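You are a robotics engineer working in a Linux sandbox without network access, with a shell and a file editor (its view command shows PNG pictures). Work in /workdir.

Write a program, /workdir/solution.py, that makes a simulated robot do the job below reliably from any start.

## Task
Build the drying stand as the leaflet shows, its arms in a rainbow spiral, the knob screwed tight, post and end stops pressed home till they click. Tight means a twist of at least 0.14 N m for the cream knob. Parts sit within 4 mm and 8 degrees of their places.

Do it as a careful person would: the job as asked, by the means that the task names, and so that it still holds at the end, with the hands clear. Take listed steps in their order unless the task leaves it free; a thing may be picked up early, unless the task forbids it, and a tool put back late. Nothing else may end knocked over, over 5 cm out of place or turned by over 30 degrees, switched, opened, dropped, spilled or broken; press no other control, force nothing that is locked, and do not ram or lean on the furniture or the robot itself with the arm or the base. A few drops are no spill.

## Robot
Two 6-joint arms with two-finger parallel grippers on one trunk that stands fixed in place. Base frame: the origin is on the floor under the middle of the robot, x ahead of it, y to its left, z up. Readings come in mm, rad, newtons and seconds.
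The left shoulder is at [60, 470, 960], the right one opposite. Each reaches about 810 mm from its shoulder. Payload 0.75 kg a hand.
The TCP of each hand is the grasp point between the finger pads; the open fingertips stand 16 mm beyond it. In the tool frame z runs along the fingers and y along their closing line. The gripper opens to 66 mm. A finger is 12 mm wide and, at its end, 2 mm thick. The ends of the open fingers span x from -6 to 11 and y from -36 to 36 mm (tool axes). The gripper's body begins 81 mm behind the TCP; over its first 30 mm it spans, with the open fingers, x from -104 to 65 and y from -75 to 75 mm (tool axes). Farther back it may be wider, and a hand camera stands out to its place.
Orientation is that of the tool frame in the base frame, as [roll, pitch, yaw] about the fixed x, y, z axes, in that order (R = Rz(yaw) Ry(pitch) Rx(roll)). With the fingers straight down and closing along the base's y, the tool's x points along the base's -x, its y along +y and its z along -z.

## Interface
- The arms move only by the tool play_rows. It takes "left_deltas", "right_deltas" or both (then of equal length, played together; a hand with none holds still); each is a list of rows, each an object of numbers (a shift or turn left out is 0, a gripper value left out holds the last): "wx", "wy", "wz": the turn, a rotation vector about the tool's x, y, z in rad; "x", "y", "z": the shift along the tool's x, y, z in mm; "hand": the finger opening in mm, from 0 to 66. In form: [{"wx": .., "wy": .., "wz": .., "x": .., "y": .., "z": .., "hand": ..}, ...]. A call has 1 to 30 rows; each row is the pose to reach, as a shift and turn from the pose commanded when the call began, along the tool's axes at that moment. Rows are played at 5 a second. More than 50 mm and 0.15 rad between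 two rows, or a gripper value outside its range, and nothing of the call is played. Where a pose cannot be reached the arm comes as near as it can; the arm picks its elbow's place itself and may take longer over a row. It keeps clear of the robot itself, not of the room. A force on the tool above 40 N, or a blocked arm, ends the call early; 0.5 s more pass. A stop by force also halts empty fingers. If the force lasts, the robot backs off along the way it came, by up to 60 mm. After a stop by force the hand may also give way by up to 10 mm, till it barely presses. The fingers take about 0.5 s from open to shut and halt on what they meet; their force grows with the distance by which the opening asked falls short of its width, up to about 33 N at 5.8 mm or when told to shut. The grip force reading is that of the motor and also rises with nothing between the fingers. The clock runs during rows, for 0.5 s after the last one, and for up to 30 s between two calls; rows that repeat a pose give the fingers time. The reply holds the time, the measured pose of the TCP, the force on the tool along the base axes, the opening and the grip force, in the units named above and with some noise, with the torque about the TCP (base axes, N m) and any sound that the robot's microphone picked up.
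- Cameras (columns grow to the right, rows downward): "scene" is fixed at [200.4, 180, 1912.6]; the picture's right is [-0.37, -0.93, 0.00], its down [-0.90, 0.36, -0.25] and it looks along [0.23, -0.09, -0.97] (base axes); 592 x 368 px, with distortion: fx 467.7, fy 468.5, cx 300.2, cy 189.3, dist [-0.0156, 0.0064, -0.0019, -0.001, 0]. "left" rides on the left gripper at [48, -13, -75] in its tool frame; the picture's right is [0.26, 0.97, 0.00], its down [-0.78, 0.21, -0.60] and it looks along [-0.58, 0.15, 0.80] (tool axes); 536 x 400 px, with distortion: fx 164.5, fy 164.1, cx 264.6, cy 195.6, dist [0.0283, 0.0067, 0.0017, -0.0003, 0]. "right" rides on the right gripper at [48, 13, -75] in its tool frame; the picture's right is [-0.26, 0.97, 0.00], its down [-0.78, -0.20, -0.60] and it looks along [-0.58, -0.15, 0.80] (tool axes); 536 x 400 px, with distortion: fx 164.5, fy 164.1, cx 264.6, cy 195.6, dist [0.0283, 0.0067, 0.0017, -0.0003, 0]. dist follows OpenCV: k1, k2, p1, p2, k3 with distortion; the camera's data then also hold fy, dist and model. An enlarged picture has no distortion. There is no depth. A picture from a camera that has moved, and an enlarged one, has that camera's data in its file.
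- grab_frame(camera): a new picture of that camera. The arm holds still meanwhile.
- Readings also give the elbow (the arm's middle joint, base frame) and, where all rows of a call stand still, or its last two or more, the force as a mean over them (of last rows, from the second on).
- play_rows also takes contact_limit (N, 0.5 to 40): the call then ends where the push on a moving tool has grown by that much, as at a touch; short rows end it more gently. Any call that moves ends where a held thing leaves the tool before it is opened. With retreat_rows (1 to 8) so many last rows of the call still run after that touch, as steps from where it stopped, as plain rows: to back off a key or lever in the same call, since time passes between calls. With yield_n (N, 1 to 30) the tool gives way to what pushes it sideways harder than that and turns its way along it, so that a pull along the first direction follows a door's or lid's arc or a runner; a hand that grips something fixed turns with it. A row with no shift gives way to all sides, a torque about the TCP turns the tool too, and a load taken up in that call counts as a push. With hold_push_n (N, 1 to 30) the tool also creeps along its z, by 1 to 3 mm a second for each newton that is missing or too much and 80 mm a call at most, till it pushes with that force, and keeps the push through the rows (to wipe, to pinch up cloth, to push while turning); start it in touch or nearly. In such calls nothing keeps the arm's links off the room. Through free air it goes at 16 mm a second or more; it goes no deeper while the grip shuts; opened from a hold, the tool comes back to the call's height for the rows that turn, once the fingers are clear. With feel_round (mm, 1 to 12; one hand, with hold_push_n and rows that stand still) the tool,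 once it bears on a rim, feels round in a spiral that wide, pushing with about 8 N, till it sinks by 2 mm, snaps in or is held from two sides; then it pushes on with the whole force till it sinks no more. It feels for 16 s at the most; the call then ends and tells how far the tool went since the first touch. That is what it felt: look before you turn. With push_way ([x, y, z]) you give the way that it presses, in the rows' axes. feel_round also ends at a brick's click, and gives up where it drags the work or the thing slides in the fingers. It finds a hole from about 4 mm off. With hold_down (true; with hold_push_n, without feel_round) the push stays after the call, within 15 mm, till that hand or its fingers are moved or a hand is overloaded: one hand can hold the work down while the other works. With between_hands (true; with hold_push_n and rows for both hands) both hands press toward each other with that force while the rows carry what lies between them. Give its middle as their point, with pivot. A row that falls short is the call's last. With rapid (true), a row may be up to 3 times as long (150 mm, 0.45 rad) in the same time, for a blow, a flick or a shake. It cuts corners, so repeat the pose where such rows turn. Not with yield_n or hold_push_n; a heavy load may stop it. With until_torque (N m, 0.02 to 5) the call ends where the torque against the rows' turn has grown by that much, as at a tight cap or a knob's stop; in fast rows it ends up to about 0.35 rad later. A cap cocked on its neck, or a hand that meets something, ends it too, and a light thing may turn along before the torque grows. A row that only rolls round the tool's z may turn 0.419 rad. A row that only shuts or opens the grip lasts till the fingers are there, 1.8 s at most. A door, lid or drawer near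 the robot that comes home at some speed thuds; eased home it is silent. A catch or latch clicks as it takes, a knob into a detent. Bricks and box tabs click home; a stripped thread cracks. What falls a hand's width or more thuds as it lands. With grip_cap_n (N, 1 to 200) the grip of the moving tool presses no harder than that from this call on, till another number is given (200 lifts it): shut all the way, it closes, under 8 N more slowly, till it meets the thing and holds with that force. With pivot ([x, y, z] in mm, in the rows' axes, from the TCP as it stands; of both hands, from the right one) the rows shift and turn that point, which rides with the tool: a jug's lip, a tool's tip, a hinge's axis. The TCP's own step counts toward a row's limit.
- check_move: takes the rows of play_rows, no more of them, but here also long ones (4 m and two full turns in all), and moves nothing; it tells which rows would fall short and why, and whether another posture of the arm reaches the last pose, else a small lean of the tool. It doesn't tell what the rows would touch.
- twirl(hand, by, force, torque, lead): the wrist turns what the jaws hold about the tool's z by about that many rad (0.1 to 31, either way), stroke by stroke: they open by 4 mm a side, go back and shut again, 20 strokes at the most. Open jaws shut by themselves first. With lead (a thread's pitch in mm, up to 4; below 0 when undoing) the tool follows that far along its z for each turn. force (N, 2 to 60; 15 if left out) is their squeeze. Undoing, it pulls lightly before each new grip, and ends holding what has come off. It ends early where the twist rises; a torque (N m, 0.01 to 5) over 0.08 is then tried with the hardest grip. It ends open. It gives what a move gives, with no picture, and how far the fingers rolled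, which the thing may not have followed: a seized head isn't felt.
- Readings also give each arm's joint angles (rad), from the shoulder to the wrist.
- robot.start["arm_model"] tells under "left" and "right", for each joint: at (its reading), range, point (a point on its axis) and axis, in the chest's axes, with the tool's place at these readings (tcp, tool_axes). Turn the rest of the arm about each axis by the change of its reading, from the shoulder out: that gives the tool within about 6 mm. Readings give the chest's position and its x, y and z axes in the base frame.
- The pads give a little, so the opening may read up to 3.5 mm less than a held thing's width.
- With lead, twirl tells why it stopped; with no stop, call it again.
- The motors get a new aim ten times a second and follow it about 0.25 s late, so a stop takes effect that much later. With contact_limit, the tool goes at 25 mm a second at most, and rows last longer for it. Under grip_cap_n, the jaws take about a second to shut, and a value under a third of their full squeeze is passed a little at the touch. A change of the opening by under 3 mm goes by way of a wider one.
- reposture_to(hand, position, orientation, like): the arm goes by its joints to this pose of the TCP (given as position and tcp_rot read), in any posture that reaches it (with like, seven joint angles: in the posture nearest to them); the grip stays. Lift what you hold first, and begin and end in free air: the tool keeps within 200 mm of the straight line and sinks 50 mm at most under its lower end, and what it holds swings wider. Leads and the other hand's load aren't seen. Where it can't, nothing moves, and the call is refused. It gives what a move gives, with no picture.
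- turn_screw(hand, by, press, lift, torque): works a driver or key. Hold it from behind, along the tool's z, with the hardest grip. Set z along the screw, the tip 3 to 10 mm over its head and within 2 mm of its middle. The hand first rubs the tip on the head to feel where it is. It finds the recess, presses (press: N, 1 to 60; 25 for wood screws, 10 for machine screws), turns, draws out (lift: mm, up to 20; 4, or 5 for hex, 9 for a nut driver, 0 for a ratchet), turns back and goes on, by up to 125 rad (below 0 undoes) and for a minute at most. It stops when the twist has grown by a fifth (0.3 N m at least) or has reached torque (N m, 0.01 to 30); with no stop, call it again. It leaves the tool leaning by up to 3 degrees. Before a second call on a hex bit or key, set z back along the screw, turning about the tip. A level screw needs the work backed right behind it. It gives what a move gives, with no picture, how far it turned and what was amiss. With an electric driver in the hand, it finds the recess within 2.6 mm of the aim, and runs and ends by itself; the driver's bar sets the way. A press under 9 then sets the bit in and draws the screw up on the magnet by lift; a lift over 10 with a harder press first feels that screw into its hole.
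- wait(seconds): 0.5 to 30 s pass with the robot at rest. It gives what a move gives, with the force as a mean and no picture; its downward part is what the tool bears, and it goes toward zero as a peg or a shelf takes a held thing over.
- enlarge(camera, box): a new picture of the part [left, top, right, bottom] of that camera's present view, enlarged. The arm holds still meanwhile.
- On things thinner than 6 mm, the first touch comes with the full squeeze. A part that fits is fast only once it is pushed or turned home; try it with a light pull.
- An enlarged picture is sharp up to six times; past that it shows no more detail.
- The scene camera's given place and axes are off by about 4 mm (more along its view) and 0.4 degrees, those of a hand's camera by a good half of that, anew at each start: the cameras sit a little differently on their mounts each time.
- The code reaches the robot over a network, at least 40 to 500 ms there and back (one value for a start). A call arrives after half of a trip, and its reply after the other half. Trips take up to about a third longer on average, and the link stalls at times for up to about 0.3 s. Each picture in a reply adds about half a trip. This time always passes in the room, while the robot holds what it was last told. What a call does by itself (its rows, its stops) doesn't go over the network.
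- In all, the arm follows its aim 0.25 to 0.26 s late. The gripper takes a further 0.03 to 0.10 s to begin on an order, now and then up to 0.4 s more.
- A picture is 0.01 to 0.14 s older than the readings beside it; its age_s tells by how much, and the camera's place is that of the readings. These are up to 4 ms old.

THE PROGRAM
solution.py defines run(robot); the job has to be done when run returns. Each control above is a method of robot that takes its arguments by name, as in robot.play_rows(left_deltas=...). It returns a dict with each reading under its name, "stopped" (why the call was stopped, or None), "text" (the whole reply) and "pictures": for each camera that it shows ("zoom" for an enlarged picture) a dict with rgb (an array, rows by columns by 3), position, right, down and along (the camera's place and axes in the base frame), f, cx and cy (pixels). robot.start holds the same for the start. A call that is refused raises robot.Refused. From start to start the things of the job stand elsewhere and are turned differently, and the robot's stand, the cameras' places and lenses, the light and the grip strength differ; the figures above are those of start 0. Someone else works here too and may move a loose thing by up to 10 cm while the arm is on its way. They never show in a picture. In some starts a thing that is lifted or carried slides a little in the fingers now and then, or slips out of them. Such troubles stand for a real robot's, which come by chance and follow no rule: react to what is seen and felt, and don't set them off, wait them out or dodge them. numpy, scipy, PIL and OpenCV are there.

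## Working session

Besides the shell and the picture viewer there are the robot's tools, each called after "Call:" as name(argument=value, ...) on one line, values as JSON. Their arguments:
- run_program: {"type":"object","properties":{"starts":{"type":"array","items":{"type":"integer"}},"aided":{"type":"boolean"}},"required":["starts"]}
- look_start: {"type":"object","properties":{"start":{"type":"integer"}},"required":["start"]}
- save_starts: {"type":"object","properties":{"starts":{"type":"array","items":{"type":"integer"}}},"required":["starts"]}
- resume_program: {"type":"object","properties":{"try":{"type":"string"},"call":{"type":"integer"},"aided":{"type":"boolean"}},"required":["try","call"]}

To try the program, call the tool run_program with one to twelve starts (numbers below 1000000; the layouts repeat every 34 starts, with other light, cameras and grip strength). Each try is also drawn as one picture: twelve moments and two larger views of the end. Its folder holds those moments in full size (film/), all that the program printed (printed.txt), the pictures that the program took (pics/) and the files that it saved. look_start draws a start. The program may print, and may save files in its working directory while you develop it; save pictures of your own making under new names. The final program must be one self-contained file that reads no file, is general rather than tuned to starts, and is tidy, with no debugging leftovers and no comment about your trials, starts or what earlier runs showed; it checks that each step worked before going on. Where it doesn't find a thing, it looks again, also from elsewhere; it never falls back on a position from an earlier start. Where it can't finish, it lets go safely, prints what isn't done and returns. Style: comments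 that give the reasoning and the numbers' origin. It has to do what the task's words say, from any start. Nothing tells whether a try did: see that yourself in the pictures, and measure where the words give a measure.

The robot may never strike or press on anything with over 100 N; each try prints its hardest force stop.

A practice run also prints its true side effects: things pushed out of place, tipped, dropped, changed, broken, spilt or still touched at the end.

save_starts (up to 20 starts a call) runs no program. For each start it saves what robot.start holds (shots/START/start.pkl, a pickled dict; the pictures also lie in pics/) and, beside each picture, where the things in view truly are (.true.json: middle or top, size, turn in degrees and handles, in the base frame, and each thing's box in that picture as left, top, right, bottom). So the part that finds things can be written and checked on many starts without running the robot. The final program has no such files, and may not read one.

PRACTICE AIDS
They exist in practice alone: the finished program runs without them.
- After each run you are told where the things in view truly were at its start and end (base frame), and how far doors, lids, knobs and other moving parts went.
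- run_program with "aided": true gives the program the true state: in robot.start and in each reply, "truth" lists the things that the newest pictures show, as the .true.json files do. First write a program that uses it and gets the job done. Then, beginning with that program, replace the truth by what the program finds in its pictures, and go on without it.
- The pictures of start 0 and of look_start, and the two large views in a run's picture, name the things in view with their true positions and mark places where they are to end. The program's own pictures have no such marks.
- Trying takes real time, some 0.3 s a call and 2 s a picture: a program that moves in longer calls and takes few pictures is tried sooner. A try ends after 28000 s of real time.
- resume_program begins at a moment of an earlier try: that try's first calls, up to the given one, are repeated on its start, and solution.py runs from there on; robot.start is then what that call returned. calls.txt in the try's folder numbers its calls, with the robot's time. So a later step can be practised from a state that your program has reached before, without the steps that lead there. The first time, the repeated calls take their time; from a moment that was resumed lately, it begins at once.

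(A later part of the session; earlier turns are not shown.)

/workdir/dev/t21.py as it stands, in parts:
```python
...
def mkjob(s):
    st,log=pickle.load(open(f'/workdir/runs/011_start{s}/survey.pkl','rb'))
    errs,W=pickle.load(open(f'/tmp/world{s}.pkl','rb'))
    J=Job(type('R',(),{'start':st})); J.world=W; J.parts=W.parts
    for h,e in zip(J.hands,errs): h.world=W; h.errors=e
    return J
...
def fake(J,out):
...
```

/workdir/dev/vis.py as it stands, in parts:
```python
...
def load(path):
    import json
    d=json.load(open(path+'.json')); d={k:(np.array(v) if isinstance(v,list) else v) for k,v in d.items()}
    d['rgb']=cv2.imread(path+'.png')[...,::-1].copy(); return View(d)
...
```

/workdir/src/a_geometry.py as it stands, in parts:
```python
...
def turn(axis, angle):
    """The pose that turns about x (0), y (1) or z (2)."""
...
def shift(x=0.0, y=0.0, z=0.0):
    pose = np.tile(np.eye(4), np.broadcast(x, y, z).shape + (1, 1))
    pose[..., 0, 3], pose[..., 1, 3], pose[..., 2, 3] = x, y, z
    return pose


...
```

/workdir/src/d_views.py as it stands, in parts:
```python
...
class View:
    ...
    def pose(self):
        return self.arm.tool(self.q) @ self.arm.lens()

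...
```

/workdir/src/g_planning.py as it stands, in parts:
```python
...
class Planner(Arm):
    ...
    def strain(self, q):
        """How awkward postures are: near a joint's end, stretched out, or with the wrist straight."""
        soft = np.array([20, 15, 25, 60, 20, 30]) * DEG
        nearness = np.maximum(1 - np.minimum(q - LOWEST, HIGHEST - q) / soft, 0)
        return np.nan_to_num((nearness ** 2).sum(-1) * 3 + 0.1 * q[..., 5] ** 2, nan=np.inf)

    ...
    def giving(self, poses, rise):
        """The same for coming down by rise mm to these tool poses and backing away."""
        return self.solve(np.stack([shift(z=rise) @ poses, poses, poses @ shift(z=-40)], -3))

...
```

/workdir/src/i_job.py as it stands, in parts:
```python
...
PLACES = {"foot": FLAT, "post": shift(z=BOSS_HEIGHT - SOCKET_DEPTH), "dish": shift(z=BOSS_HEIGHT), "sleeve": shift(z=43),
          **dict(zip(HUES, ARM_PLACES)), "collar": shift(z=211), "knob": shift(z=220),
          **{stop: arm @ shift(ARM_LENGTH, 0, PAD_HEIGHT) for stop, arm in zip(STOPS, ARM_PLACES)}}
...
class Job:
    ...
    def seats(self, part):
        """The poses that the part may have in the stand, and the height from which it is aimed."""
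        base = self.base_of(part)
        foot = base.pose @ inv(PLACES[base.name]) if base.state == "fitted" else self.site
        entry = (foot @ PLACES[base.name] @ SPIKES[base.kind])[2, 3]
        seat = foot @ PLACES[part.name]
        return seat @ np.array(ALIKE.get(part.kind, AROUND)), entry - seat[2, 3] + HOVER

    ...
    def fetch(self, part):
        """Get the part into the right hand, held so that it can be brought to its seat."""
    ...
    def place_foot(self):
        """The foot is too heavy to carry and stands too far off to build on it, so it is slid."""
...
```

```bash
cd /workdir; cat src/i_job.py src/devlog.py dev/harness.py dev/script.py dev/lg dev/ov.py dev/tools.py dev/ed.py
```

```text
from h_hand import *

# ----------------------------------------------------------------- the job
# Poses of the right hand from which its half of the table is seen from many sides:
# x, y, z in mm, and bearing, tilt and roll in degrees.
LOOKOUTS = [(380, -560, 940, 0, 15, 0), (520, -520, 900, 70, 15, -40), (560, -300, 910, 20, 20, -120),
            (420, -300, 880, -40, 20, -30), (400, -200, 1030, 30, 10, 0), (300, -240, 950, 70, 15, 70),
            (460, -130, 900, -10, 25, 70), (520, -80, 880, 50, 35, 0), (320, -40, 900, 100, 15, 20)]
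SITE_DISTANCE = 410  # from the right shoulder: there the hand can come down on all six pegs
# The leaflet's order, and each part's height over the foot's underside.
OVERHANG = 200  # from the post: the stand's arms, and room for the hand beside them
SOCKET_DEPTH = 25
HOVER = 25  # mm over its entry from which a part is aimed
ARM_PLACES = [shift(z=103 + HUB_HEIGHT * k) @ turn(2, 60 * DEG * k) for k in range(6)]
PLACES = {"foot": FLAT, "post": shift(z=BOSS_HEIGHT - SOCKET_DEPTH), "dish": shift(z=BOSS_HEIGHT), "sleeve": shift(z=43),
          **dict(zip(HUES, ARM_PLACES)), "collar": shift(z=211), "knob": shift(z=220),
          **{stop: arm @ shift(ARM_LENGTH, 0, PAD_HEIGHT) for stop, arm in zip(STOPS, ARM_PLACES)}}
# Where the next part first meets one that others are put on.
SPIKES = {"foot": shift(z=BOSS_HEIGHT), "post": shift(z=POST_LENGTH), "arm": shift(ARM_LENGTH, 0, PEG_TOP)}
ALIKE = {"foot": SIXTHS, "post": SIXTHS, "arm": [FLAT]}  # turns that make no difference; others are round


class Job:
    def __init__(self, robot):
        self.robot, self.world = robot, World()
        self.parts, self.site, self.kept_free = self.world.parts, None, []
        self.right, self.left = self.hands = [Hand(robot, side, self.world) for side in ("right", "left")]

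    def survey(self):
        """Both hands sweep the table, the left in reverse order so that they don't meet."""
        views = []
        for stations in zip(LOOKOUTS, LOOKOUTS[::-1]):
            goals = [hand.rest(hand.solve(hand.own(shift(*s[:3]) @ pointing(*np.multiply(s[3:], DEG)))))
                     for hand, s in zip(self.hands, stations)]
            if not views:
                for hand, goal in zip(self.hands, goals):
                    hand.reposture(goal)
            count = max(len(between(hand.aim, goal, 0.8)) for hand, goal in zip(self.hands, goals))
            reply = self.robot.play_rows(**{
                hand.side + "_deltas": hand.rows([*np.linspace(hand.aim, goal, count + 1)[1:], goal, goal], 0)
                for hand, goal in zip(self.hands, goals)})
            for hand, goal in zip(self.hands, goals):
                hand.played(reply, goal)
                # The half of the picture that the fingers leave free is also taken enlarged.
                views += [hand.picture()] + [View(self.robot.enlarge(camera=hand.side, box=box)["pictures"]["zoom"], hand)
                                             for box in ([28, 0, 284, 191], [252, 0, 508, 191])]
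        note.save("survey", views)  # dev
        self.world.take_stock(self.hands, views)

    def lane(self):
        """The corners of a way for the foot to the bare table right of the mat, and the parts in that way."""
        foot, mat = self.parts["foot"], self.world.mat

        def on_mat(xs, ys):
            return carry(mat, np.reshape([(x, y, 0) for x in xs for y in ys], (-1, 3)))

        sites = on_mat(range(-100, 200, 20), range(-620, -540, 25)) if self.site is None else self.site[None, :3, 3]
        reach = np.linalg.norm(sites[:, :2] - SHOULDER["right"][:2], axis=1)
        sites, reach = sites[abs(reach - SITE_DISTANCE) < 55], reach[abs(reach - SITE_DISTANCE) < 55]
        here = carry(inv(mat), foot.pose[:3, 3])[0]
        firsts = np.r_[foot.pose[None, :3, 3], on_mat(range(-100, 101, 10), np.arange(-160, here[1], 40))]
        seconds = on_mat(range(-100, 101, 10), [-400]) if here[1] > -380 else foot.pose[None, :3, 3]
        things = [p for p in self.parts.values() if p is not foot and p.state == "loose"]

        def leg(a, b):
            """For each pair of ends: the length, and each thing's distance from the foot's rim."""
            a, b = a[:, None, None], b[None, :, None]
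            points = (a + np.linspace(0, 1, 25)[:, None] * (b - a)) * [1, 1, 0] + [0, 0, MAT_TOP + 3]
            gaps = [p.shape.distance(carry(inv(p.pose), points)).min(-1) - 70 for p in things]
            return np.linalg.norm(b - a, axis=-1)[..., 0], np.stack(gaps, -1)

        (one, gap1), (two, gap2), (three, gap3) = leg(foot.pose[None, :3, 3], firsts), leg(firsts, seconds), leg(seconds, sites)
        gaps = np.minimum(np.minimum(gap1[0, :, None], gap2)[:, :, None], gap3)
        crowding = sum(np.maximum(1 - p.shape.distance(carry(inv(p.pose), sites)) / OVERHANG, 0) for p in things)
        fixed = np.array([p.kind in ("cradle", "post") for p in things])
        trouble = np.where(gaps < np.where(fixed, 3, 12), np.where(fixed, 50, 1), np.maximum(25 - gaps, 0) / 40)
        costs = (trouble.sum(-1) + ((one[0, :, None] + two)[:, :, None] + three) / 500
                 + ((reach - SITE_DISTANCE) / 60) ** 2 / 2 + 2 * crowding)
        i, j, k = np.unravel_index(costs.argmin(), costs.shape)
        outwards = sites[k] - SHOULDER["right"]
        # So turned, no arm of the stand points straight at the robot, where the wrist's roll ends.
        self.site = shift(*sites[k, :2], TABLE_TOP) @ turn(2, np.arctan2(outwards[1], outwards[0]) + 30 * DEG)
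        return (np.array([foot.pose[:3, 3], firsts[i], seconds[j], sites[k]]),
                [p for p, gap, stays in zip(things, gaps[i, j, k], fixed) if gap < 12 and not stays])

    def base_of(self, part):
        """The part that this one is put on."""
        if part.kind == "stop":
            return self.parts[list(HUES)[STOPS.index(part.name)]]
        return self.parts["foot" if part.kind == "post" else "post"]

    def seats(self, part):
        """The poses that the part may have in the stand, and the height from which it is aimed."""
        base = self.base_of(part)
        foot = base.pose @ inv(PLACES[base.name]) if base.state == "fitted" else self.site
        entry = (foot @ PLACES[base.name] @ SPIKES[base.kind])[2, 3]
        seat = foot @ PLACES[part.name]
        return seat @ np.array(ALIKE.get(part.kind, AROUND)), entry - seat[2, 3] + HOVER

    def free_spots(self, part):
        """Poses on the mat or right of it in which the part would lie as usual, with room for the fingers."""
        x, y = np.meshgrid(np.arange(-170, 300, 20), np.arange(-690, 200, 20))
        turns = AROUND[::2] if part.kind in ("arm", "post") else [FLAT]
        places = carry(self.world.mat, np.c_[x.ravel(), y.ravel(), 0 * x.ravel()])
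        places = places[np.linalg.norm(places[:, :2] - SHOULDER["right"][:2], axis=1) < 720]
        spots = shift(*places[:, :2].T, self.world.floor(*places[:, :2].T))
        spots = (spots[:, None] @ turns @ RESTS[part.kind][0][0]).reshape(-1, 4, 4)
        points = carry(spots, part.shape.edges[::len(part.shape.edges) // 40, :3])
        things = [*self.world.others(part), (SHAPES["behind"], self.world.mat), *self.kept_free]
        gap = np.min([shape.distance(carry(inv(pose), points)) for shape, pose in things], axis=(0, 2))
        inside, (x, y, _) = self.world.inside_mat(points[..., 0], points[..., 1]), carry(inv(self.world.mat), points).T
        on_table = (inside.max(1) < -8) & (y.max(0) < -430) & (y.min(0) > -715) & (x.min(0) > -165)
        keep = (gap > 14) & ((inside.min(1) > 3) | on_table)
        from_site = np.linalg.norm(points[keep, :, :2] - self.site[:2, 3], axis=2).mean(1)
        return spots[keep], np.maximum(1 - (gap[keep] - 14) / 25, 0) / 2 + np.maximum(1 - from_site / OVERHANG, 0) * 3

    def relay(self, part, goals, rise):
        """A hand and a spot to which it can bring the part, such that the right hand can go on from there."""
        spots, costs = self.free_spots(part)
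        costs = costs + self.right.ease(part, spots, goals, rise)
        best = None
        for hand in self.hands:
            reach = np.linalg.norm(spots[:, :2, 3] - SHOULDER[hand.side][:2], axis=1)
            first = np.argsort(costs + (np.maximum(reach - 520, 0) / 80) ** 2)[:40]
            turns = [FLAT] if part.kind in ("arm", "post") else AROUND[::2]
            tried, weights = (spots[first, None] @ turns).reshape(-1, 4, 4), np.repeat(costs[first], len(turns))
            for _ in range(5):
                plan = hand.plan(part, tried, LIFT, cost=weights)
                if not plan or best and plan[0] > best[1][0]:
                    break
                if self.right.plan(part, goals, rise, start=plan[2]):
                    best = hand, plan, tried, weights
                    break
                weights[np.linalg.norm(tried[:, :3, 3] - plan[2][:3, 3], axis=1) < 10] = np.inf
        return best

    def fetch(self, part):
        """Get the part into the right hand, held so that it can be brought to its seat."""
        goals, rise = self.seats(part)
        if self.right.load is part and self.right.plan(part, goals, rise):
            return
        for _ in range(3):
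            self.ready(part)
            plan = self.right.plan(part, goals, rise)
            relay = None if plan and plan[0] < 4 else self.relay(part, goals, rise)
            note("fetch", part.name, plan and plan[0], relay and (relay[0].side, round(relay[1][0], 1)))  # dev
            if plan and (not relay or plan[0] < relay[1][0] + 2):
                self.call(self.right)
                return self.right.take(part, plan[1])
            if not relay:
                break
            self.shift_part(part, *relay)
        raise Trouble(f"the {part.name} is out of reach")

    def shift_part(self, part, hand, plan, spots, costs):
        self.call(hand)
        hand.take(part, plan[1])
        hand.put(spots, costs)

    def set_aside(self, part):
        relay = self.relay(part, *self.seats(part))
        if not relay:
            raise Trouble(f"no place is free for the {part.name}")
        self.shift_part(part, *relay)

    def clear_site(self):
        """Move the parts away that the growing stand would bar the hand from."""
        stand = []
        for part in map(self.parts.get, list(PLACES)[1:]):
            goals, rise = self.seats(part)
            if part.state == "loose" and np.linalg.norm(part.middle[:2] - self.site[:2, 3]) < OVERHANG + 60:
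                plan = self.right.plan(part, goals, rise, more=stand)
                if not plan or plan[0] > 3:
                    self.set_aside(part)
            stand += [(part.shape, goals[0])] * (part.kind == "arm" or part.kind == "post")

    def call(self, hand):
        """Let this hand have the table to itself."""
        for other in self.hands:
            if other is not hand and np.abs(other.q - other.solve(other.own(PARKED))).max() > 0.1:
                other.park()

    def slide_foot(self, corners):
        """One leg of the foot's way, as long as one grip allows; by the right hand if it can."""
        foot = self.parts["foot"]
        way = next((c - corners[0] for c in corners[1:] if np.hypot(*(c - corners[0])[:2]) > 25), corners[-1] - corners[0])
        length = np.hypot(*way[:2]) + 1e-6
        for limit, hand, share in itertools.product((2.5, 6), self.hands, (1, 0.7, 0.45, 0.25)):
            place = corners[0] + way * min(1, 300 / length) * share
            place[2] = self.world.floor(*place[:2])
            last = np.linalg.norm(place[:2] - self.site[:2, 3]) < 25
            turns = np.arange(-60, 61, 15) * DEG
            if last:
                turns = wrap(heading(self.site) - heading(foot.pose), 60 * DEG) + np.array([-60, 0, 60]) * DEG
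            goals = shift(*place) @ turn(2, heading(foot.pose) + turns)
            plan = hand.plan(foot, goals, 0, cost=(turns / (70 * DEG)) ** 2)
            if plan and plan[0] < limit:
                note("slide", hand.side, plan[0], corners[0], place)  # dev
                self.call(hand)
                hand.grab(foot, plan[1])
                hand.drag(plan[2])
                hand.let_go("loose")
                foot.pose = shift(*foot.pose[:2, 3], self.world.floor(*foot.pose[:2, 3])) @ turn(2, heading(foot.pose))
                hand.look_at(foot, [], 4)
                return hand.read_socket(foot)
        raise Trouble("the foot is out of reach")

    def place_foot(self):
        """The foot is too heavy to carry and stands too far off to build on it, so it is slid."""
        foot = self.parts["foot"]
        for _ in range(20):
            self.ready(*(p for p in self.parts.values() if p.pose is not None or p is foot))
            corners, in_lane = self.lane()
            note("lane", corners[:, :2], [p.name for p in in_lane])  # dev
            lane = Shape().block(95, 50, corners[-1, :2])
            for a, b in itertools.pairwise(corners[:, :2]):
                lane.block(80, 50, a, b)
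            self.kept_free = [(lane, shift(z=TABLE_TOP))]
            off = inv(self.site) @ foot.pose
            if in_lane:
                self.set_aside(in_lane[0])
            elif np.hypot(*off[:2, 3]) > 25 or abs(wrap(heading(off), 60 * DEG)) > 9 * DEG:
                self.slide_foot(corners)
            else:
                foot.pose, foot.state = foot.pose @ turn(2, -np.round(heading(off) / (60 * DEG)) * 60 * DEG), "fitted"
                self.kept_free = [(Shape().block(OVERHANG, 50), foot.pose)]
                return self.clear_site()
            note.checkpoint(self, "leg")  # dev
        raise Trouble("the foot doesn't get to its place")

    def ready(self, *parts):
        """Empty both hands, and find these parts if they are lost."""
        for hand in self.hands:
            if hand.load:
                hand.put(*self.spots_for(hand, hand.load))
        for part in parts:
            if part.state == "lost":
                self.look_for(part)

    def spots_for(self, hand, part):
        spots, costs = self.free_spots(part)
        first = np.argsort(costs + np.linalg.norm(spots[:, :2, 3] - hand.tool()[:2, 3], axis=1) / 200)[:150]
        turns = [FLAT] if part.kind in ("arm", "post") else AROUND[::2]
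        return (spots[first, None] @ turns).reshape(-1, 4, 4), np.repeat(costs[first], len(turns))

    def look_for(self, part):
        """Look for a part round where it was last seen, and then all over the table."""
        if part.pose is not None:
            place = np.r_[part.middle[:2], MAT_TOP]
            hand = self.left if place[1] > 60 else self.right
            self.call(hand)
            views = []
            for distance in (220, 330):
                views += hand.look_round(place, distance)
                note.save("search", views)  # dev
                self.world.search(views, [part.kind], [place[:2] - distance, place[:2] + distance])
                if part.state != "lost":
                    return
        raise Trouble(f"the {part.name} is nowhere to be seen")

    def persist(self, step, *arguments):
        for tries in range(6):
            try:
                return step(*arguments)
            except (Trouble, self.robot.Refused) as why:
                note("TROUBLE", why)  # dev
                last = why
        raise Trouble(last)

    def aim(self, part):
        """Bring the held part over its seat, close above the entry, looking at both. Returns the seat."""
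        hand, base = self.right, self.base_of(part)
        goals, rise = self.seats(part)
        plan = hand.plan(part, goals, rise)
        if not plan:
            raise Trouble(f"the {part.name} can't be brought to its seat as it is held")
        on_base, entry, views = inv(base.pose) @ plan[2], rise - HOVER, []
        for height in (HOVER, 8):
            pose = base.pose @ on_base @ shift(z=entry + height) @ inv(hand.grip)
            hand.glide(pose) if views else hand.travel(hand.solve(pose))
            spike = base.pose @ SPIKES[base.kind]
            view = hand.picture(ball([spike[:3, 3], (hand.tool() @ hand.grip)[:3, 3]], 22))
            hand.check_hold(view)
            view.screens.append((part.shape, hand.grip))
            views.append(view)
            motion, share, last = refine(views, [(base.shape, base.pose)], spike, [2, 2, 0.7, 0.005, 0.005, 0.04],
                                         [1.5, 1.5, 0.5, 0, 0, 0.02], self.world.others(base, around=spike[:3, 3]))
            note("  base", share, last, (motion @ spike - spike)[:3, 3], untwist(motion)[3:] / DEG)  # dev
            base.pose = motion @ base.pose
            note.picture(view, [(base.shape, base.pose)], "base")  # dev
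        return base.pose @ on_base, entry

    def miss(self, pose):
        """How far the held part's origin is from this pose's."""
        return (self.right.tool() @ self.right.grip - pose)[:3, 3]
import numpy as np,time,sys
OUT=[sys.stdout]; CALLS=[0]
def fmt(a):
    if isinstance(a,(float,np.floating)): return f'{a:.2f}'
    if isinstance(a,np.ndarray): return '['+' '.join(f'{v:.1f}' for v in a.ravel())+']'
    return str(a)
def note(*a):
    print(f'{CALLS[0]:4d}',*map(fmt,a),file=OUT[0],flush=True)
note.picture=lambda *a:None
note.save=lambda *a:None
note.checkpoint=lambda *a:None
import os,sys,pickle,glob,time,traceback,re
os.environ.setdefault('OMP_NUM_THREADS','1')
import devlog
from devlog import note
from i_job import *
from tools import draw
class Spy:
    def __init__(s,r): s.r=r; s.start=r.start; s.Refused=r.Refused; s.last=r.start; s.truth=None; s.full=False
    def __getattr__(s,n):
        f=getattr(s.r,n)
        def g(**k):
            devlog.CALLS[0]+=1
            try: rep=f(**k)
            except s.r.Refused as e: note('REFUSED',n,e); raise
            if 'clock' in rep: s.last=rep
            if rep.get('truth'): s.truth=rep['truth']
            t=rep.get('text','')
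            extra=[l for l in t.split('\n') if re.search('sound|heard|click|thud|crack|microphone',l,re.I)]
            if s.full: note('TEXT',t)
            elif rep.get('stopped') or extra: note('REPLY',n,rep.get('stopped'),extra)
            return rep
        return g
def attach(job,r):
    job.robot=r
    for h in job.hands: h.robot=r
def checkpoint(job,label):
    r=job.robot; rep=r.wait(seconds=.5); attach(job,None)
    key=np.r_[rep['clock'],rep['right_position'],rep['left_position']]
    name=f"/workdir/dev/ck/{os.path.basename(os.getcwd())}_{devlog.CALLS[0]}"
    np.save(name+'.npy',key); pickle.dump((job,devlog.CALLS[0]),open(name+'.pkl','wb')); attach(job,r)
    note('CHECKPOINT',label,'clock',rep['clock'],'real',round(time.time()-T0[0]))
T0=[0]
def picture(view,items,label):
    os.makedirs('ov',exist_ok=True)
    cv2.imwrite(f'ov/{devlog.CALLS[0]:04d}.jpg',draw(view,items,mask=False,text=f'{devlog.CALLS[0]} {label}'),[cv2.IMWRITE_JPEG_QUALITY,92])
    pickle.dump((view.arm.side,view.arm.errors,view.arm.mount,{k:v for k,v in view.__dict__.items() if k in('size','focal','centre','distortion','q')},view.arm.opening,cv2.imencode('.png',view.rgb)[1],[([k for k,v in SHAPES.items() if v is s][0],p) for s,p in items]),open(f'ov/{devlog.CALLS[0]:04d}.pkl','wb'))
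def save(label,views):
    pickle.dump([(v.arm.side,v.arm.errors,v.arm.mount,{k:x for k,x in v.__dict__.items() if k in('size','focal','centre','distortion','q')},v.arm.opening,cv2.imencode('.png',v.rgb)[1],[]) for v in views],open(f'{label}_{devlog.CALLS[0]}.pkl','wb'))
def run(robot):
    T0[0]=time.time(); devlog.OUT[0]=open('log.txt','w'); devlog.CALLS[0]=0
    note.picture,note.save,note.checkpoint=picture,save,checkpoint
    r=Spy(robot)
    try:
        if robot.start['clock']>0:
            s=robot.start; key=np.r_[s['clock'],s['right_position'],s['left_position']]
            f=min(glob.glob('/workdir/dev/ck/*.npy'),key=lambda f:np.abs(np.load(f)-key).sum())
            job,devlog.CALLS[0]=pickle.load(open(f[:-3]+'pkl','rb')); attach(job,r); note('RESUMED',f,np.abs(np.load(f)-key).sum())
        else: job=Job(r)
        import script; script.script(job)
    except BaseException as e:
        note(traceback.format_exc()); print('EXC',repr(e)[:200])
    note('END real',round(time.time()-T0[0]),'clock',r.last['clock'])
from harness import *
def script(job):
    P=job.parts; R=job.right
    if not hasattr(job,'site'): job.site,job.kept_free=None,[]
    if job.world.mat is None:
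        job.survey(); note.checkpoint(job,'surveyed')
    if P['foot'].state!='fitted':
        job.persist(job.place_foot); note.checkpoint(job,'foot')
    job.persist(job.fetch,P['post']); note.checkpoint(job,'post held')
    job.aim(P['post'])
#!/bin/bash
# lg RUN [from] [to] [grep -v pattern]
f=$(ls -d /workdir/runs/$1* | head -1)/log.txt
awk -v a=${2:-0} -v b=${3:-99999} '{n=$1+0; if ($1 ~ /^[0-9]+$/) cur=n; if (cur>=a && cur<=b) print}' $f | grep -v "found\|rejected\|${4:-zzzz}" | grep -v '^ *[~^]*$' | cut -c1-${W:-200}
# ov.py RUN from to [cols] [scale] : montage of overlays
import sys,glob,cv2,os
from tools import grid,rundir
d=rundir(sys.argv[1]); a=sys.argv[2]
fs=sorted(glob.glob(d+'/ov/*.jpg')); n=lambda f:int(os.path.basename(f)[:4])
if ',' in a: fs=[f for f in fs if n(f) in map(int,a.strip(',').split(','))]; rest=sys.argv[3:]
else: fs=[f for f in fs if int(a)<=n(f)<=int(sys.argv[3])]; rest=sys.argv[4:]
grid([cv2.imread(f) for f in fs],int(rest[0]) if rest else 3,scale=float(rest[1]) if len(rest)>1 else .8); print([n(f) for f in fs])
import sys,pickle,json,glob,time
sys.path.insert(0,'/workdir/src')
from d_views import *
np.set_printoptions(precision=2,suppress=True,linewidth=190)
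def grid(ims,cols,out='/tmp/a.png',scale=1):
    h=max(i.shape[0] for i in ims);w=max(i.shape[1] for i in ims)
    M=np.zeros(((len(ims)+cols-1)//cols*h,cols*w,3),np.uint8)
    for k,i in enumerate(ims): M[k//cols*h:k//cols*h+i.shape[0],k%cols*w:k%cols*w+i.shape[1]]=i
    cv2.imwrite(out,M if scale==1 else cv2.resize(M,None,fx=scale,fy=scale,interpolation=cv2.INTER_AREA))
def draw(view,items,cam=False,mask=True,text=None):
    im=view.rgb[...,::-1].copy(); C=np.eye(4) if cam else inv(view.pose())
    shapes=[s for s,_ in items]; poses=[C@p for _,p in items]
    for i,(s,p) in enumerate(zip(shapes,poses)):
        P,_=view.sighted(s,p,in_the_way(shapes,poses,i),gap=5)
        for u in view.pixels(carry(p,P)) if len(P) else []: cv2.circle(im,tuple(np.round(u*8).astype(int)),5,(255,0,255),-1,cv2.LINE_AA,3)
    if mask: cv2.drawContours(im,cv2.findContours(view.open_area,cv2.RETR_LIST,cv2.CHAIN_APPROX_SIMPLE)[0],-1,(0,120,0),1)
    if text: cv2.putText(im,text,(5,390),0,.5,(0,255,255),1,cv2.LINE_AA)
    return im
def load_survey(s,run='011'):
    st,log=pickle.load(open(f'/workdir/runs/{run}_start{s}/survey.pkl','rb'))
    R=type('R',(),{'start':st}); arms={k:Arm(R,k) for k in ('right','left')}; views=[]
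    for side,q,op,ps in log:
        a=arms[side]; a.q,a.opening=q,op
        for p in ps: p['rgb']=cv2.imdecode(p['rgb'],1); views.append(View(p,a))
    return arms,views,st['truth']
STARTS=(0,1,2,3,5,8,11,14,17,19)
def revive(rec):
    side,errors,mount,d,op,png,items=rec
    a=Arm.__new__(Arm); a.side,a.errors,a.mount,a.opening,a.q=side,errors,mount,op,d['q']
    v=View.__new__(View); v.__dict__.update(d); v.arm=a; v.rgb=cv2.imdecode(png,1); v.blurs={}; v.fingers=fingers_shape(op); v.screens=[(v.fingers,np.eye(4))]
    return v,[(SHAPES[k],p) for k,p in items]
def rundir(n): return sorted(glob.glob(f'/workdir/runs/{n}*'))[0]
def shot(run,call): return revive(pickle.load(open(f'{rundir(run)}/ov/{int(call):04d}.pkl','rb')))
def sub(f,a,b,n=1):
    f='/workdir/src/'+f; s=open(f).read(); assert a in s,(f,a); open(f,'w').write(s.replace(a,b,n))
def cut(f,a,b,new):
    f='/workdir/src/'+f; s=open(f).read(); i=s.index(a); j=s.index(b,i+1) if b else len(s); open(f,'w').write(s[:i]+new+s[j:])
```

View /workdir/start0/pics/000_scene.png

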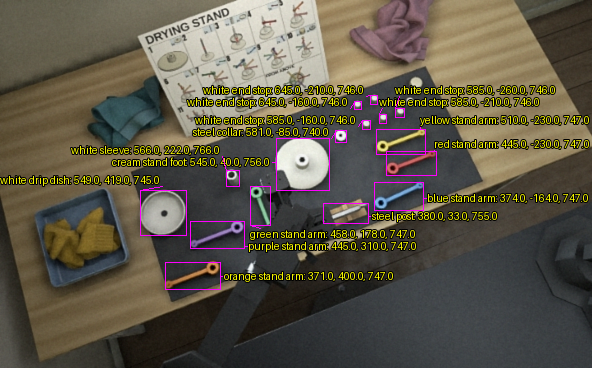

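```bash
cd /workdir; ls runs; ls dev/ck; ls runs/016_start0; dev/lg 016 60 220 'move' | head -120
```

```text
002_start0
003_start0
004_start0
005_start0
006_start0
007_start0
008_start1
008_start2
009_start0
010_start0
011_start0
011_start1
011_start11
011_start14
011_start17
011_start19
011_start2
011_start3
011_start5
011_start8
012_start0
013_start8
014_start8
015_start0
016_start0
012_start0_67.npy
012_start0_67.pkl
013_start8_67.npy
013_start8_67.pkl
016_start0_118.npy
016_start0_118.pkl
016_start0_135.npy
016_start0_135.pkl
016_start0_150.npy
016_start0_150.pkl
016_start0_166.npy
016_start0_166.pkl
016_start0_180.npy
016_start0_180.pkl
016_start0_194.npy
016_start0_194.pkl
016_start0_98.npy
016_start0_98.pkl
calls.txt
film
film.png
log.txt
ov
pics
printed.txt
search_80.pkl
solution.py
  67 RESUMED /workdir/dev/ck/012_start0_67.npy 0.70
  67 lane [544.6 37.2 487.3 -6.4 466.5 -366.3 466.2 -511.3] ['red', 'yellow']
  69   look_at red 0.73 0.73 [-0.1 -0.3 0.7] [-0.2 -0.4 -0.0]
  71   look_at red 0.41 0.11 [-0.0 -0.0 -0.0] [0.1 0.0 -0.0]
  71 TROUBLE the red is not where it was
  80 lane [544.6 37.2 487.3 -6.4 466.5 -366.3 466.2 -511.3] ['red', 'yellow']
  83   look_at red 0.73 0.73 [0.3 -0.1 -0.0] [0.1 -0.6 -0.0]
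  85   look_at red 0.75 0.77 [0.1 0.1 -0.3] [-0.0 -0.0 0.0]
  86    settle [-0.2 -0.1 -0.4]
  87   look_at red 0.71 0.70 [0.2 0.1 -0.0] [-0.1 0.3 0.1]
  88   closed 7.90
  90   hold red 0.82 [-0.2 -1.3 1.0 -0.5 1.0 0.3] 7.90
  92   hold red 0.89 [1.3 0.8 0.7 0.6 -0.1 0.5] 7.90
  97   look_at red 0.82 0.82 [1.0 0.4 -0.7] [-0.1 -0.3 0.5]
  98 CHECKPOINT leg clock 133.80 real 36
  98 lane [544.6 37.2 487.3 -6.4 466.5 -366.3 466.2 -511.3] ['yellow']
 100   look_at yellow 0.84 0.84 [-0.5 0.0 0.9] [-0.2 0.4 0.0]
 102   look_at yellow 0.83 0.83 [0.1 0.1 -0.2] [-0.2 0.2 -0.0]
 103    settle [1.8 -1.4 -0.8]
 104    settle [-0.4 -0.3 -1.7]
 105    settle [0.4 -1.3 0.1]
 106   look_at yellow 0.82 0.82 [0.0 0.1 0.1] [-0.1 0.0 -0.0]
 107   closed 7.90
 109   hold yellow 0.81 [0.2 1.5 -1.1 -0.1 -0.7 -0.3] 7.90
 112   hold yellow 0.79 [-0.3 -1.9 2.2 2.3 -0.1 0.6] 7.90
 117   look_at yellow 0.78 0.78 [0.0 -0.8 0.4] [-1.0 -1.6 0.6]
 118 CHECKPOINT leg clock 165.40 real 57
 118 lane [544.6 37.2 487.3 -6.4 466.5 -366.3 466.2 -511.3] []
 118 slide left 0.94 [544.6 37.2 736.0] [487.3 -6.4 736.0]
 121   look_at foot 0.86 0.86 [-0.0 -0.2 -0.4] [-0.0 -0.1 3.6]
 123   look_at foot 0.79 0.74 [0.1 -0.1 0.1] [-0.0 -0.1 -0.8]
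 124    settle [0.4 -0.0 -3.0]
 125   look_at foot 0.78 0.82 [0.1 -0.0 -0.1] [-0.0 -0.1 -0.5]
 126   closed 35.60
 126    drag [-57.1 -42.4 0.5] -2.29 [-4.7 3.9 4.6] 35.60
 127    drag [12.3 11.4 0.9] 1.76 [14.3 -4.9 -5.3] 35.60
 128    drag [-22.7 -23.3 0.5] -2.94 [-1.5 -7.8 -6.7] 35.60
 133   look_at foot 0.83 0.83 [0.5 0.7 -0.8] [-0.1 -0.3 2.5]
 134   socket [(np.float64(0.75), np.float64(24.3)), (np.float64(0.75), np.float64(24.3)), (np.float64(0.75), np.float64(24.3)), (np.float64(0.75), np.float64(24.3)), (np.float64(0.74), np.float64(24.
 135 CHECKPOINT leg clock 192.20 real 75
 135 lane [458.8 -28.8 477.1 -126.3 476.5 -366.3 466.2 -511.3] []
 135 slide right 0.03 [458.8 -28.8 735.2] [477.1 -126.3 736.0]
 138   look_at foot 0.84 0.84 [-0.1 0.3 0.5] [0.1 0.1 0.1]
 140   look_at foot 0.81 0.79 [0.1 -0.1 -0.1] [-0.0 -0.0 0.0]
 141    settle [-0.1 -0.9 -0.1]
 142   look_at foot 0.78 0.73 [0.0 -0.1 0.0] [-0.0 -0.0 0.4]
 143   closed 34.60
 143    drag [17.8 -97.2 0.5] -0.59 [-2.2 -3.3 3.8] 34.60
 144    drag [-4.7 3.9 0.3] 0.42 [3.6 12.9 -3.7] 31.30
 148   look_at foot 0.79 0.79 [2.5 2.7 -0.1] [0.0 -0.2 -8.8]
 149   socket [(np.float64(0.92), np.float64(11.2)), (np.float64(0.92), np.float64(11.2)), (np.float64(0.92), np.float64(11.2)), (np.float64(0.92), np.float64(11.3)), (np.float64(0.83), np.float64(16.
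 150 CHECKPOINT leg clock 217.20 real 92
 150 lane [484.2 -127.2 484.2 -127.2 466.5 -366.3 466.2 -511.3] []
 150 slide right 0.03 [484.2 -127.2 735.9] [466.5 -366.3 736.0]
 152   look_at foot 0.86 0.86 [-0.2 0.2 -0.1] [-0.0 0.1 -0.0]
 154   look_at foot 0.82 0.78 [-0.0 -0.0 0.0] [0.0 -0.0 0.0]
 155    settle [-2.8 -2.4 -4.4]
 156    settle [-1.3 -1.0 0.5]
 157   look_at foot 0.81 0.79 [-0.0 0.0 -0.0] [0.0 -0.0 0.0]
 158   closed 33.80
 158    drag [-17.6 -238.9 0.3] -0.01 [-2.0 -2.3 1.4] 33.80
 159    drag [-4.0 9.5 0.6] 1.22 [6.0 9.4 -5.2] 31.00
 160    drag [-0.0 0.0 -0.0] 0.14 [9.1 -6.6 -7.5] 31.00
 164   look_at foot 0.84 0.84 [3.2 1.5 -0.8] [0.1 -0.1 -12.9]
 165   socket [(np.float64(0.85), np.float64(-3.6)), (np.float64(0.85), np.float64(-3.5)), (np.float64(0.85), np.float64(-3.5)), (np.float64(0.85), np.float64(-3.5)), (np.float64(0.85), np.float64(-3.
 166 CHECKPOINT leg clock 237.80 real 112
 166 lane [469.9 -364.9 469.9 -364.9 469.9 -364.9 466.2 -511.3] []
 166 slide right 0.23 [469.9 -364.9 735.2] [466.2 -511.3 730.0]
 168   look_at foot 0.78 0.78 [-0.2 0.3 0.6] [-0.0 0.0 -0.1]
 170   look_at foot 0.75 0.76 [0.1 -0.1 0.1] [0.0 0.0 0.1]
 171    settle [2.8 0.1 0.8]
 172   look_at foot 0.79 0.87 [0.1 -0.1 -0.3] [-0.0 -0.1 -0.0]
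 173   closed 33.80
 173    drag [-3.7 -146.8 -5.5] 27.80 [-3.1 -0.2 5.7] 33.80
 174    drag [0.6 6.6 -1.5] 1.05 [-5.1 8.7 -0.6] 30.20
 178   look_at foot 0.85 0.85 [5.6 3.6 -1.1] [0.1 0.0 -14.8]
 179   socket [(np.float64(0.85), np.float64(4.9)), (np.float64(0.85), np.float64(5.0)), (np.float64(0.85), np.float64(5.0)), (np.float64(0.85), np.float64(5.0)), (np.float64(0.86), np.float64(5.0))]
 180 CHECKPOINT leg clock 255.20 real 124
 180 lane [471.0 -514.1 471.0 -514.1 471.0 -514.1 466.2 -511.3] []
 180 slide right 0.11 [471.0 -514.1 728.9] [466.2 -511.3 730.0]
 182   look_at foot 0.91 0.91 [-0.2 -0.4 0.4] [0.1 0.0 0.2]
 184   look_at foot 0.88 0.86 [0.0 0.1 -0.1] [0.0 0.0 -0.1]
 185    settle [-1.3 -0.0 -0.9]
 186   look_at foot 0.86 0.85 [0.1 -0.0 -0.0] [0.0 -0.0 -0.0]
 187   closed 33.80
 187    drag [-4.8 2.6 0.8] 19.05 [-3.7 1.8 2.7] 33.80
 188    drag [4.5 0.7 0.4] 1.07 [3.1 -1.0 -4.0] 34.60
 192   look_at foot 0.89 0.89 [3.6 -0.5 -1.0] [0.1 0.0 -6.9]
 193   socket [(np.float64(0.78), np.float64(14.1)), (np.float64(0.78), np.float64(14.2)), (np.float64(0.78), np.float64(14.3)), (np.float64(0.78), np.float64(14.2)), (np.float64(0.78), np.float64(14.
 194 CHECKPOINT leg clock 270.70 real 135
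 194 lane [465.3 -512.5 465.3 -512.5 465.3 -512.5 466.2 -511.3] []
 194 slide right 0.05 [465.3 -512.5 729.0] [466.2 -511.3 730.0]
 196   look_at foot 0.92 0.92 [-0.2 0.1 0.0] [0.1 -0.0 -0.0]
 198   look_at foot 0.82 0.74 [0.1 0.0 0.1] [0.0 -0.0 0.1]
 199    settle [1.0 -0.6 0.9]
 200   look_at foot 0.82 0.86 [0.1 -0.0 -0.1] [-0.0 -0.0 -0.1]
 201   closed 31.00
 203 TROUBLE the fingers missed the foot
 203 lane [465.3 -512.4 465.3 -512.4 465.3 -512.4 466.2 -511.3] []
 203 slide right 0.06 [465.3 -512.4 729.0] [466.2 -511.3 730.0]
 205   look_at foot 0.91 0.91 [0.1 0.0 -0.2] [-0.0 0.0 -0.3]
 207   look_at foot 0.87 0.85 [-0.0 -0.0 0.2] [-0.0 -0.0 0.1]
 208    settle [-1.0 -0.3 -1.4]
 209   look_at foot 0.87 0.86 [0.0 -0.0 -0.0] [0.0 -0.0 0.1]
 210   closed 31.00
 212 TROUBLE the fingers missed the foot
 212 lane [465.4 -512.4 465.4 -512.4 465.4 -512.4 466.2 -511.3] []
 212 slide right 0.06 [465.4 -512.4 729.0] [466.2 -511.3 730.0]
 214   look_at foot 0.91 0.91 [-0.0 0.0 0.2] [-0.0 0.0 0.1]
 216   look_at foot 0.85 0.82 [-0.1 0.1 -0.1] [0.0 0.0 -0.2]
 217    settle [-0.5 -1.4 -1.5]
 218   look_at foot 0.85 0.87 [0.1 -0.0 -0.0] [-0.0 -0.0 -0.1]
 219   closed 31.00
```

```bash
cd /workdir/dev; cat t21.py; cat > t22.py <<'E'
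from harness import *
import pickle
job,_=pickle.load(open('ck/016_start0_194.pkl','rb'))
P=job.parts; R=job.right; foot=P['foot']
out=np.arctan2(*(foot.pose[:2,3]-SHOULDER['right'][:2])[::-1])
for d in (350,380,410,440):
  for h in range(0,60,10):
    site=shift(*(SHOULDER['right'][:2]+d*np.array([np.cos(out),np.sin(out)])),730)@turn(2,out+h*DEG)
    row=[]
    for name in ['post','dish','sleeve',*HUES,'collar','knob',*STOPS]:
        part=P[name]; job.site=site
        goals,rise=job.seats(part)
        holds,dis=GRASPS[part.kind]
        c=dis+R.strain(R.giving(goals[:,None]@holds,rise)).max(-1)
        row.append(c.min())
    print(d,h,np.round(row,1))
E
PYTHONPATH=/workdir/src python3 t22.py
```

```text
from tools import *
from i_job import *
def mkjob(s):
    st,log=pickle.load(open(f'/workdir/runs/011_start{s}/survey.pkl','rb'))
    errs,W=pickle.load(open(f'/tmp/world{s}.pkl','rb'))
    J=Job(type('R',(),{'start':st})); J.world=W; J.parts=W.parts
    for h,e in zip(J.hands,errs): h.world=W; h.errors=e
    return J
def tilt(g,pose):
    T=pose@g; return round(np.arcsin(-T[2,0])/DEG)
import i_job,h_hand
i_job.note=n=lambda *a:None; n.checkpoint=n
def fake(J,out):
    def shift_part(part,hand,plan,spots,costs):
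        out.append(f'[{part.name[:3]} {hand.side[0]}{plan[0]:.1f}]'); part.pose=plan[2]
    J.shift_part=shift_part; J.call=lambda h:None
    for h in J.hands:
        h.grab=h.let_go=h.look_at=h.read_socket=lambda *a:None
        def drag(goal,h=h): out.append(f'<{h.side[0]} {goal[0,3]:.0f},{goal[1,3]:.0f}>'); J.parts['foot'].pose=goal
        h.drag=drag
        def take(part,g): 
            plan=J.right.plan(part,*J.seats(part)); out.append(f'{part.name[:3]}:{plan[0]:.1f}t{tilt(g,plan[2])}')
        h.take=take
if __name__=='__main__':
  for s in (STARTS if len(sys.argv)<2 else map(int,sys.argv[1:])):
    J=mkjob(s); out=[]; t=time.time(); fake(J,out)
    try: J.place_foot()
    except Trouble as e: print(s,out,e); continue
    for name in list(PLACES)[1:]:
        p=J.parts[name]
        try:
            if p.state=='loose': J.fetch(p)
        except Trouble as e: out.append(name+':NONE')
        p.pose,p.state=J.seats(p)[0][0],'fitted'
    print(s,round(time.time()-t),' '.join(out),flush=True)Traceback (most recent call last):
  File "/workdir/dev/t22.py", line 1, in <module>
    from harness import *
  File "/workdir/dev/harness.py", line 5, in <module>
    from i_job import *
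  File "/workdir/src/i_job.py", line 1, in <module>
    from h_hand import *
  File "/workdir/src/h_hand.py", line 1, in <module>
    from g_planning import *
  File "/workdir/src/g_planning.py", line 1, in <module>
    from f_world import *
  File "/workdir/src/f_world.py", line 1, in <module>
    from e_finding import *
  File "/workdir/src/e_finding.py", line 1, in <module>
    from d_views import *
  File "/workdir/src/d_views.py", line 1, in <module>
    from c_shapes import *
  File "/workdir/src/c_shapes.py", line 1, in <module>
    from b_arm import *
  File "/workdir/src/b_arm.py", line 1, in <module>
    from a_geometry import *
  File "/workdir/src/a_geometry.py", line 4, in <module>
    import cv2
ModuleNotFoundError: No module named 'cv2'
```

```bash
cd /workdir/dev; echo $PYTHONPATH; PYTHONPATH=$PYTHONPATH:/workdir/src python3 t22.py
```

```text
350 0 [0.7 0.2 0.5 0.  0.1 0.1 0.  0.1 0.1 0.  0.  0.  0.  0.  0.  0.  0. ]
350 10 [0.7 0.2 0.5 0.  0.1 0.1 0.  0.1 0.1 0.  0.  0.  0.  0.  0.  0.  0. ]
350 20 [0.7 0.2 0.5 0.  0.1 0.1 0.  0.2 0.  0.  0.  0.  0.  0.  0.  0.  0. ]
350 30 [0.7 0.2 0.5 0.  0.2 0.  0.  0.2 0.  0.  0.  0.  0.  0.  0.  0.  0. ]
350 40 [0.7 0.2 0.5 0.  0.2 0.  0.  0.1 0.  0.  0.  0.  0.  0.  0.  0.  0. ]
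350 50 [0.7 0.2 0.5 0.  0.2 0.  0.1 0.1 0.  0.  0.  0.  0.  0.  0.  0.  0. ]
380 0 [0.6 0.1 0.4 0.  0.1 0.1 0.  0.1 0.1 0.  0.  0.  0.  0.  0.  0.  0. ]
380 10 [0.6 0.1 0.4 0.  0.1 0.1 0.  0.1 0.1 0.  0.  0.  0.  0.  0.  0.  0. ]
380 20 [0.6 0.2 0.4 0.  0.1 0.1 0.  0.2 0.  0.  0.  0.  0.  0.  0.  0.  0. ]
380 30 [0.6 0.1 0.4 0.  0.2 0.  0.  0.2 0.  0.  0.  0.  0.  0.  0.  0.  0. ]
380 40 [0.6 0.1 0.4 0.  0.2 0.  0.  0.1 0.  0.  0.  0.  0.  0.  0.  0.  0. ]
380 50 [0.6 0.2 0.4 0.  0.2 0.  0.1 0.1 0.  0.  0.  0.  0.  0.  0.  0.  0. ]
410 0 [0.6 0.1 0.4 0.  0.1 0.1 0.  0.1 0.1 0.  0.  0.  0.  0.  0.  0.  0. ]
410 10 [0.6 0.1 0.4 0.  0.1 0.1 0.  0.1 0.1 0.  0.  0.  0.  0.  0.  0.  0. ]
410 20 [0.6 0.1 0.4 0.  0.1 0.1 0.  0.2 0.  0.  0.  0.  0.  0.  0.  0.  0. ]
410 30 [0.6 0.1 0.4 0.  0.2 0.  0.  0.2 0.  0.  0.  0.  0.  0.  0.  0.  0. ]
410 40 [0.6 0.1 0.4 0.  0.2 0.  0.  0.1 0.  0.  0.  0.  0.  0.  0.  0.  0. ]
410 50 [0.6 0.1 0.4 0.  0.2 0.  0.1 0.1 0.  0.  0.  0.  0.  0.  0.  0.  0. ]
440 0 [0.5 0.1 0.4 0.  0.1 0.1 0.  0.1 0.1 0.  0.  0.  0.  0.  0.  0.  0. ]
440 10 [0.5 0.1 0.4 0.  0.1 0.1 0.  0.1 0.1 0.  0.  0.  0.  0.  0.  0.  0. ]
440 20 [0.5 0.1 0.4 0.  0.1 0.1 0.  0.2 0.  0.  0.  0.  0.  0.  0.  0.  0. ]
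440 30 [0.5 0.1 0.4 0.  0.2 0.  0.  0.2 0.  0.  0.  0.  0.  0.  0.  0.  0. ]
440 40 [0.5 0.1 0.4 0.  0.2 0.  0.  0.2 0.  0.  0.  0.  0.  0.  0.  0.  0. ]
440 50 [0.5 0.1 0.4 0.1 0.2 0.  0.1 0.1 0.  0.  0.  0.  0.  0.  0.  0.  0.1]
```

```bash
cd /workdir/dev; export PYTHONPATH=$PYTHONPATH:/workdir/src; ls /tmp/world*.pkl; cat > t23.py <<'E'
from t21 import *
for h in range(0,60,10):
    J=mkjob(0); out=[]; t=time.time(); fake(J,out)
    J.place_foot(); out.clear()
    o=np.arctan2(*(J.site[:2,3]-SHOULDER['right'][:2])[::-1])
    J.site=shift(*J.site[:3,3])@turn(2,o+h*DEG); J.parts['foot'].pose=J.site
    for name in list(PLACES)[1:]:
        p=J.parts[name]
        try:
            if p.state=='loose': J.fetch(p)
        except Trouble as e: out.append(name+':NONE')
        p.pose,p.state=J.seats(p)[0][0],'fitted'
    print(h,round(time.time()-t),' '.join(out),flush=True)
E
python3 t23.py
```

```text
/tmp/world0.pkl
/tmp/world1.pkl
/tmp/world11.pkl
/tmp/world14.pkl
/tmp/world17.pkl
/tmp/world19.pkl
/tmp/world2.pkl
/tmp/world3.pkl
/tmp/world5.pkl
/tmp/world8.pkl
0 27 pos:1.1t55 [dis l0.9] dis:0.6t30 [sle l0.8] sle:2.0t55 red:0.8t-15 [ora l2.0] ora:0.7t-20 yel:0.4t-10 [gre l2.5] gre:1.2t-20 blu:0.2t-10 [pur l2.0] pur:0.7t-20 col:1.4t25 kno:0.4t15 red:0.1t10 ora:0.5t20 yel:0.1t5 gre:1.9t30 blu:0.3t10 pur:1.0t25
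10 21 pos:1.0t60 [dis l0.9] dis:0.6t30 [sle l0.8] sle:1.9t55 red:0.7t-15 [ora l2.0] ora:0.7t-25 yel:0.4t-10 [gre l2.6] gre:1.3t20 blu:0.2t-10 [pur l2.1] pur:0.9t-15 col:1.4t25 kno:0.4t15 red:0.1t10 ora:0.5t20 yel:0.1t5 gre:1.8t30 blu:0.3t10 pur:1.0t25
20 21 pos:1.0t60 [dis l0.9] dis:0.6t30 [sle l0.7] sle:2.2t55 red:0.6t-15 [ora l2.0] ora:0.7t-25 yel:0.4t-10 [gre l2.7] gre:1.4t20 blu:0.2t-10 [pur l2.2] pur:1.0t-15 col:1.4t25 kno:0.4t15 red:0.1t10 ora:0.5t20 yel:0.1t5 gre:1.8t30 blu:0.3t10 pur:1.0t25
30 23 pos:1.0t60 [dis l0.9] dis:0.6t30 [sle l0.8] sle:2.0t55 red:0.4t-15 [ora l2.1] ora:0.8t-25 yel:0.3t-10 [gre l2.6] gre:2.2t-20 blu:0.3t-15 [pur l2.2] pur:0.7t-10 col:1.4t25 kno:0.4t15 red:0.1t10 ora:0.5t20 yel:0.1t5 gre:1.8t30 blu:0.3t10 pur:1.0t25
40 23 pos:1.0t60 [dis l0.9] dis:0.6t30 [sle l0.8] sle:1.9t55 red:0.2t-15 [ora l2.1] ora:0.8t-25 yel:0.3t-10 [gre l2.4] gre:1.3t-20 blu:0.3t-15 [pur l2.2] pur:0.7t-10 col:1.4t25 kno:0.4t15 red:0.1t10 ora:0.5t20 yel:0.1t5 gre:1.8t30 blu:0.3t10 pur:1.0t25
50 30 pos:1.1t55 [dis l0.9] dis:0.6t30 [sle l0.7] sle:2.2t55 red:0.1t-15 [ora l2.1] ora:1.0t-30 yel:0.3t-10 [gre l2.3] gre:2.2t-25 blu:0.4t-15 [pur l2.2] pur:0.8t-10 col:1.4t25 kno:0.4t15 red:0.1t10 ora:0.5t20 yel:0.1t5 gre:1.8t30 blu:0.3t10 pur:1.0t25
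```

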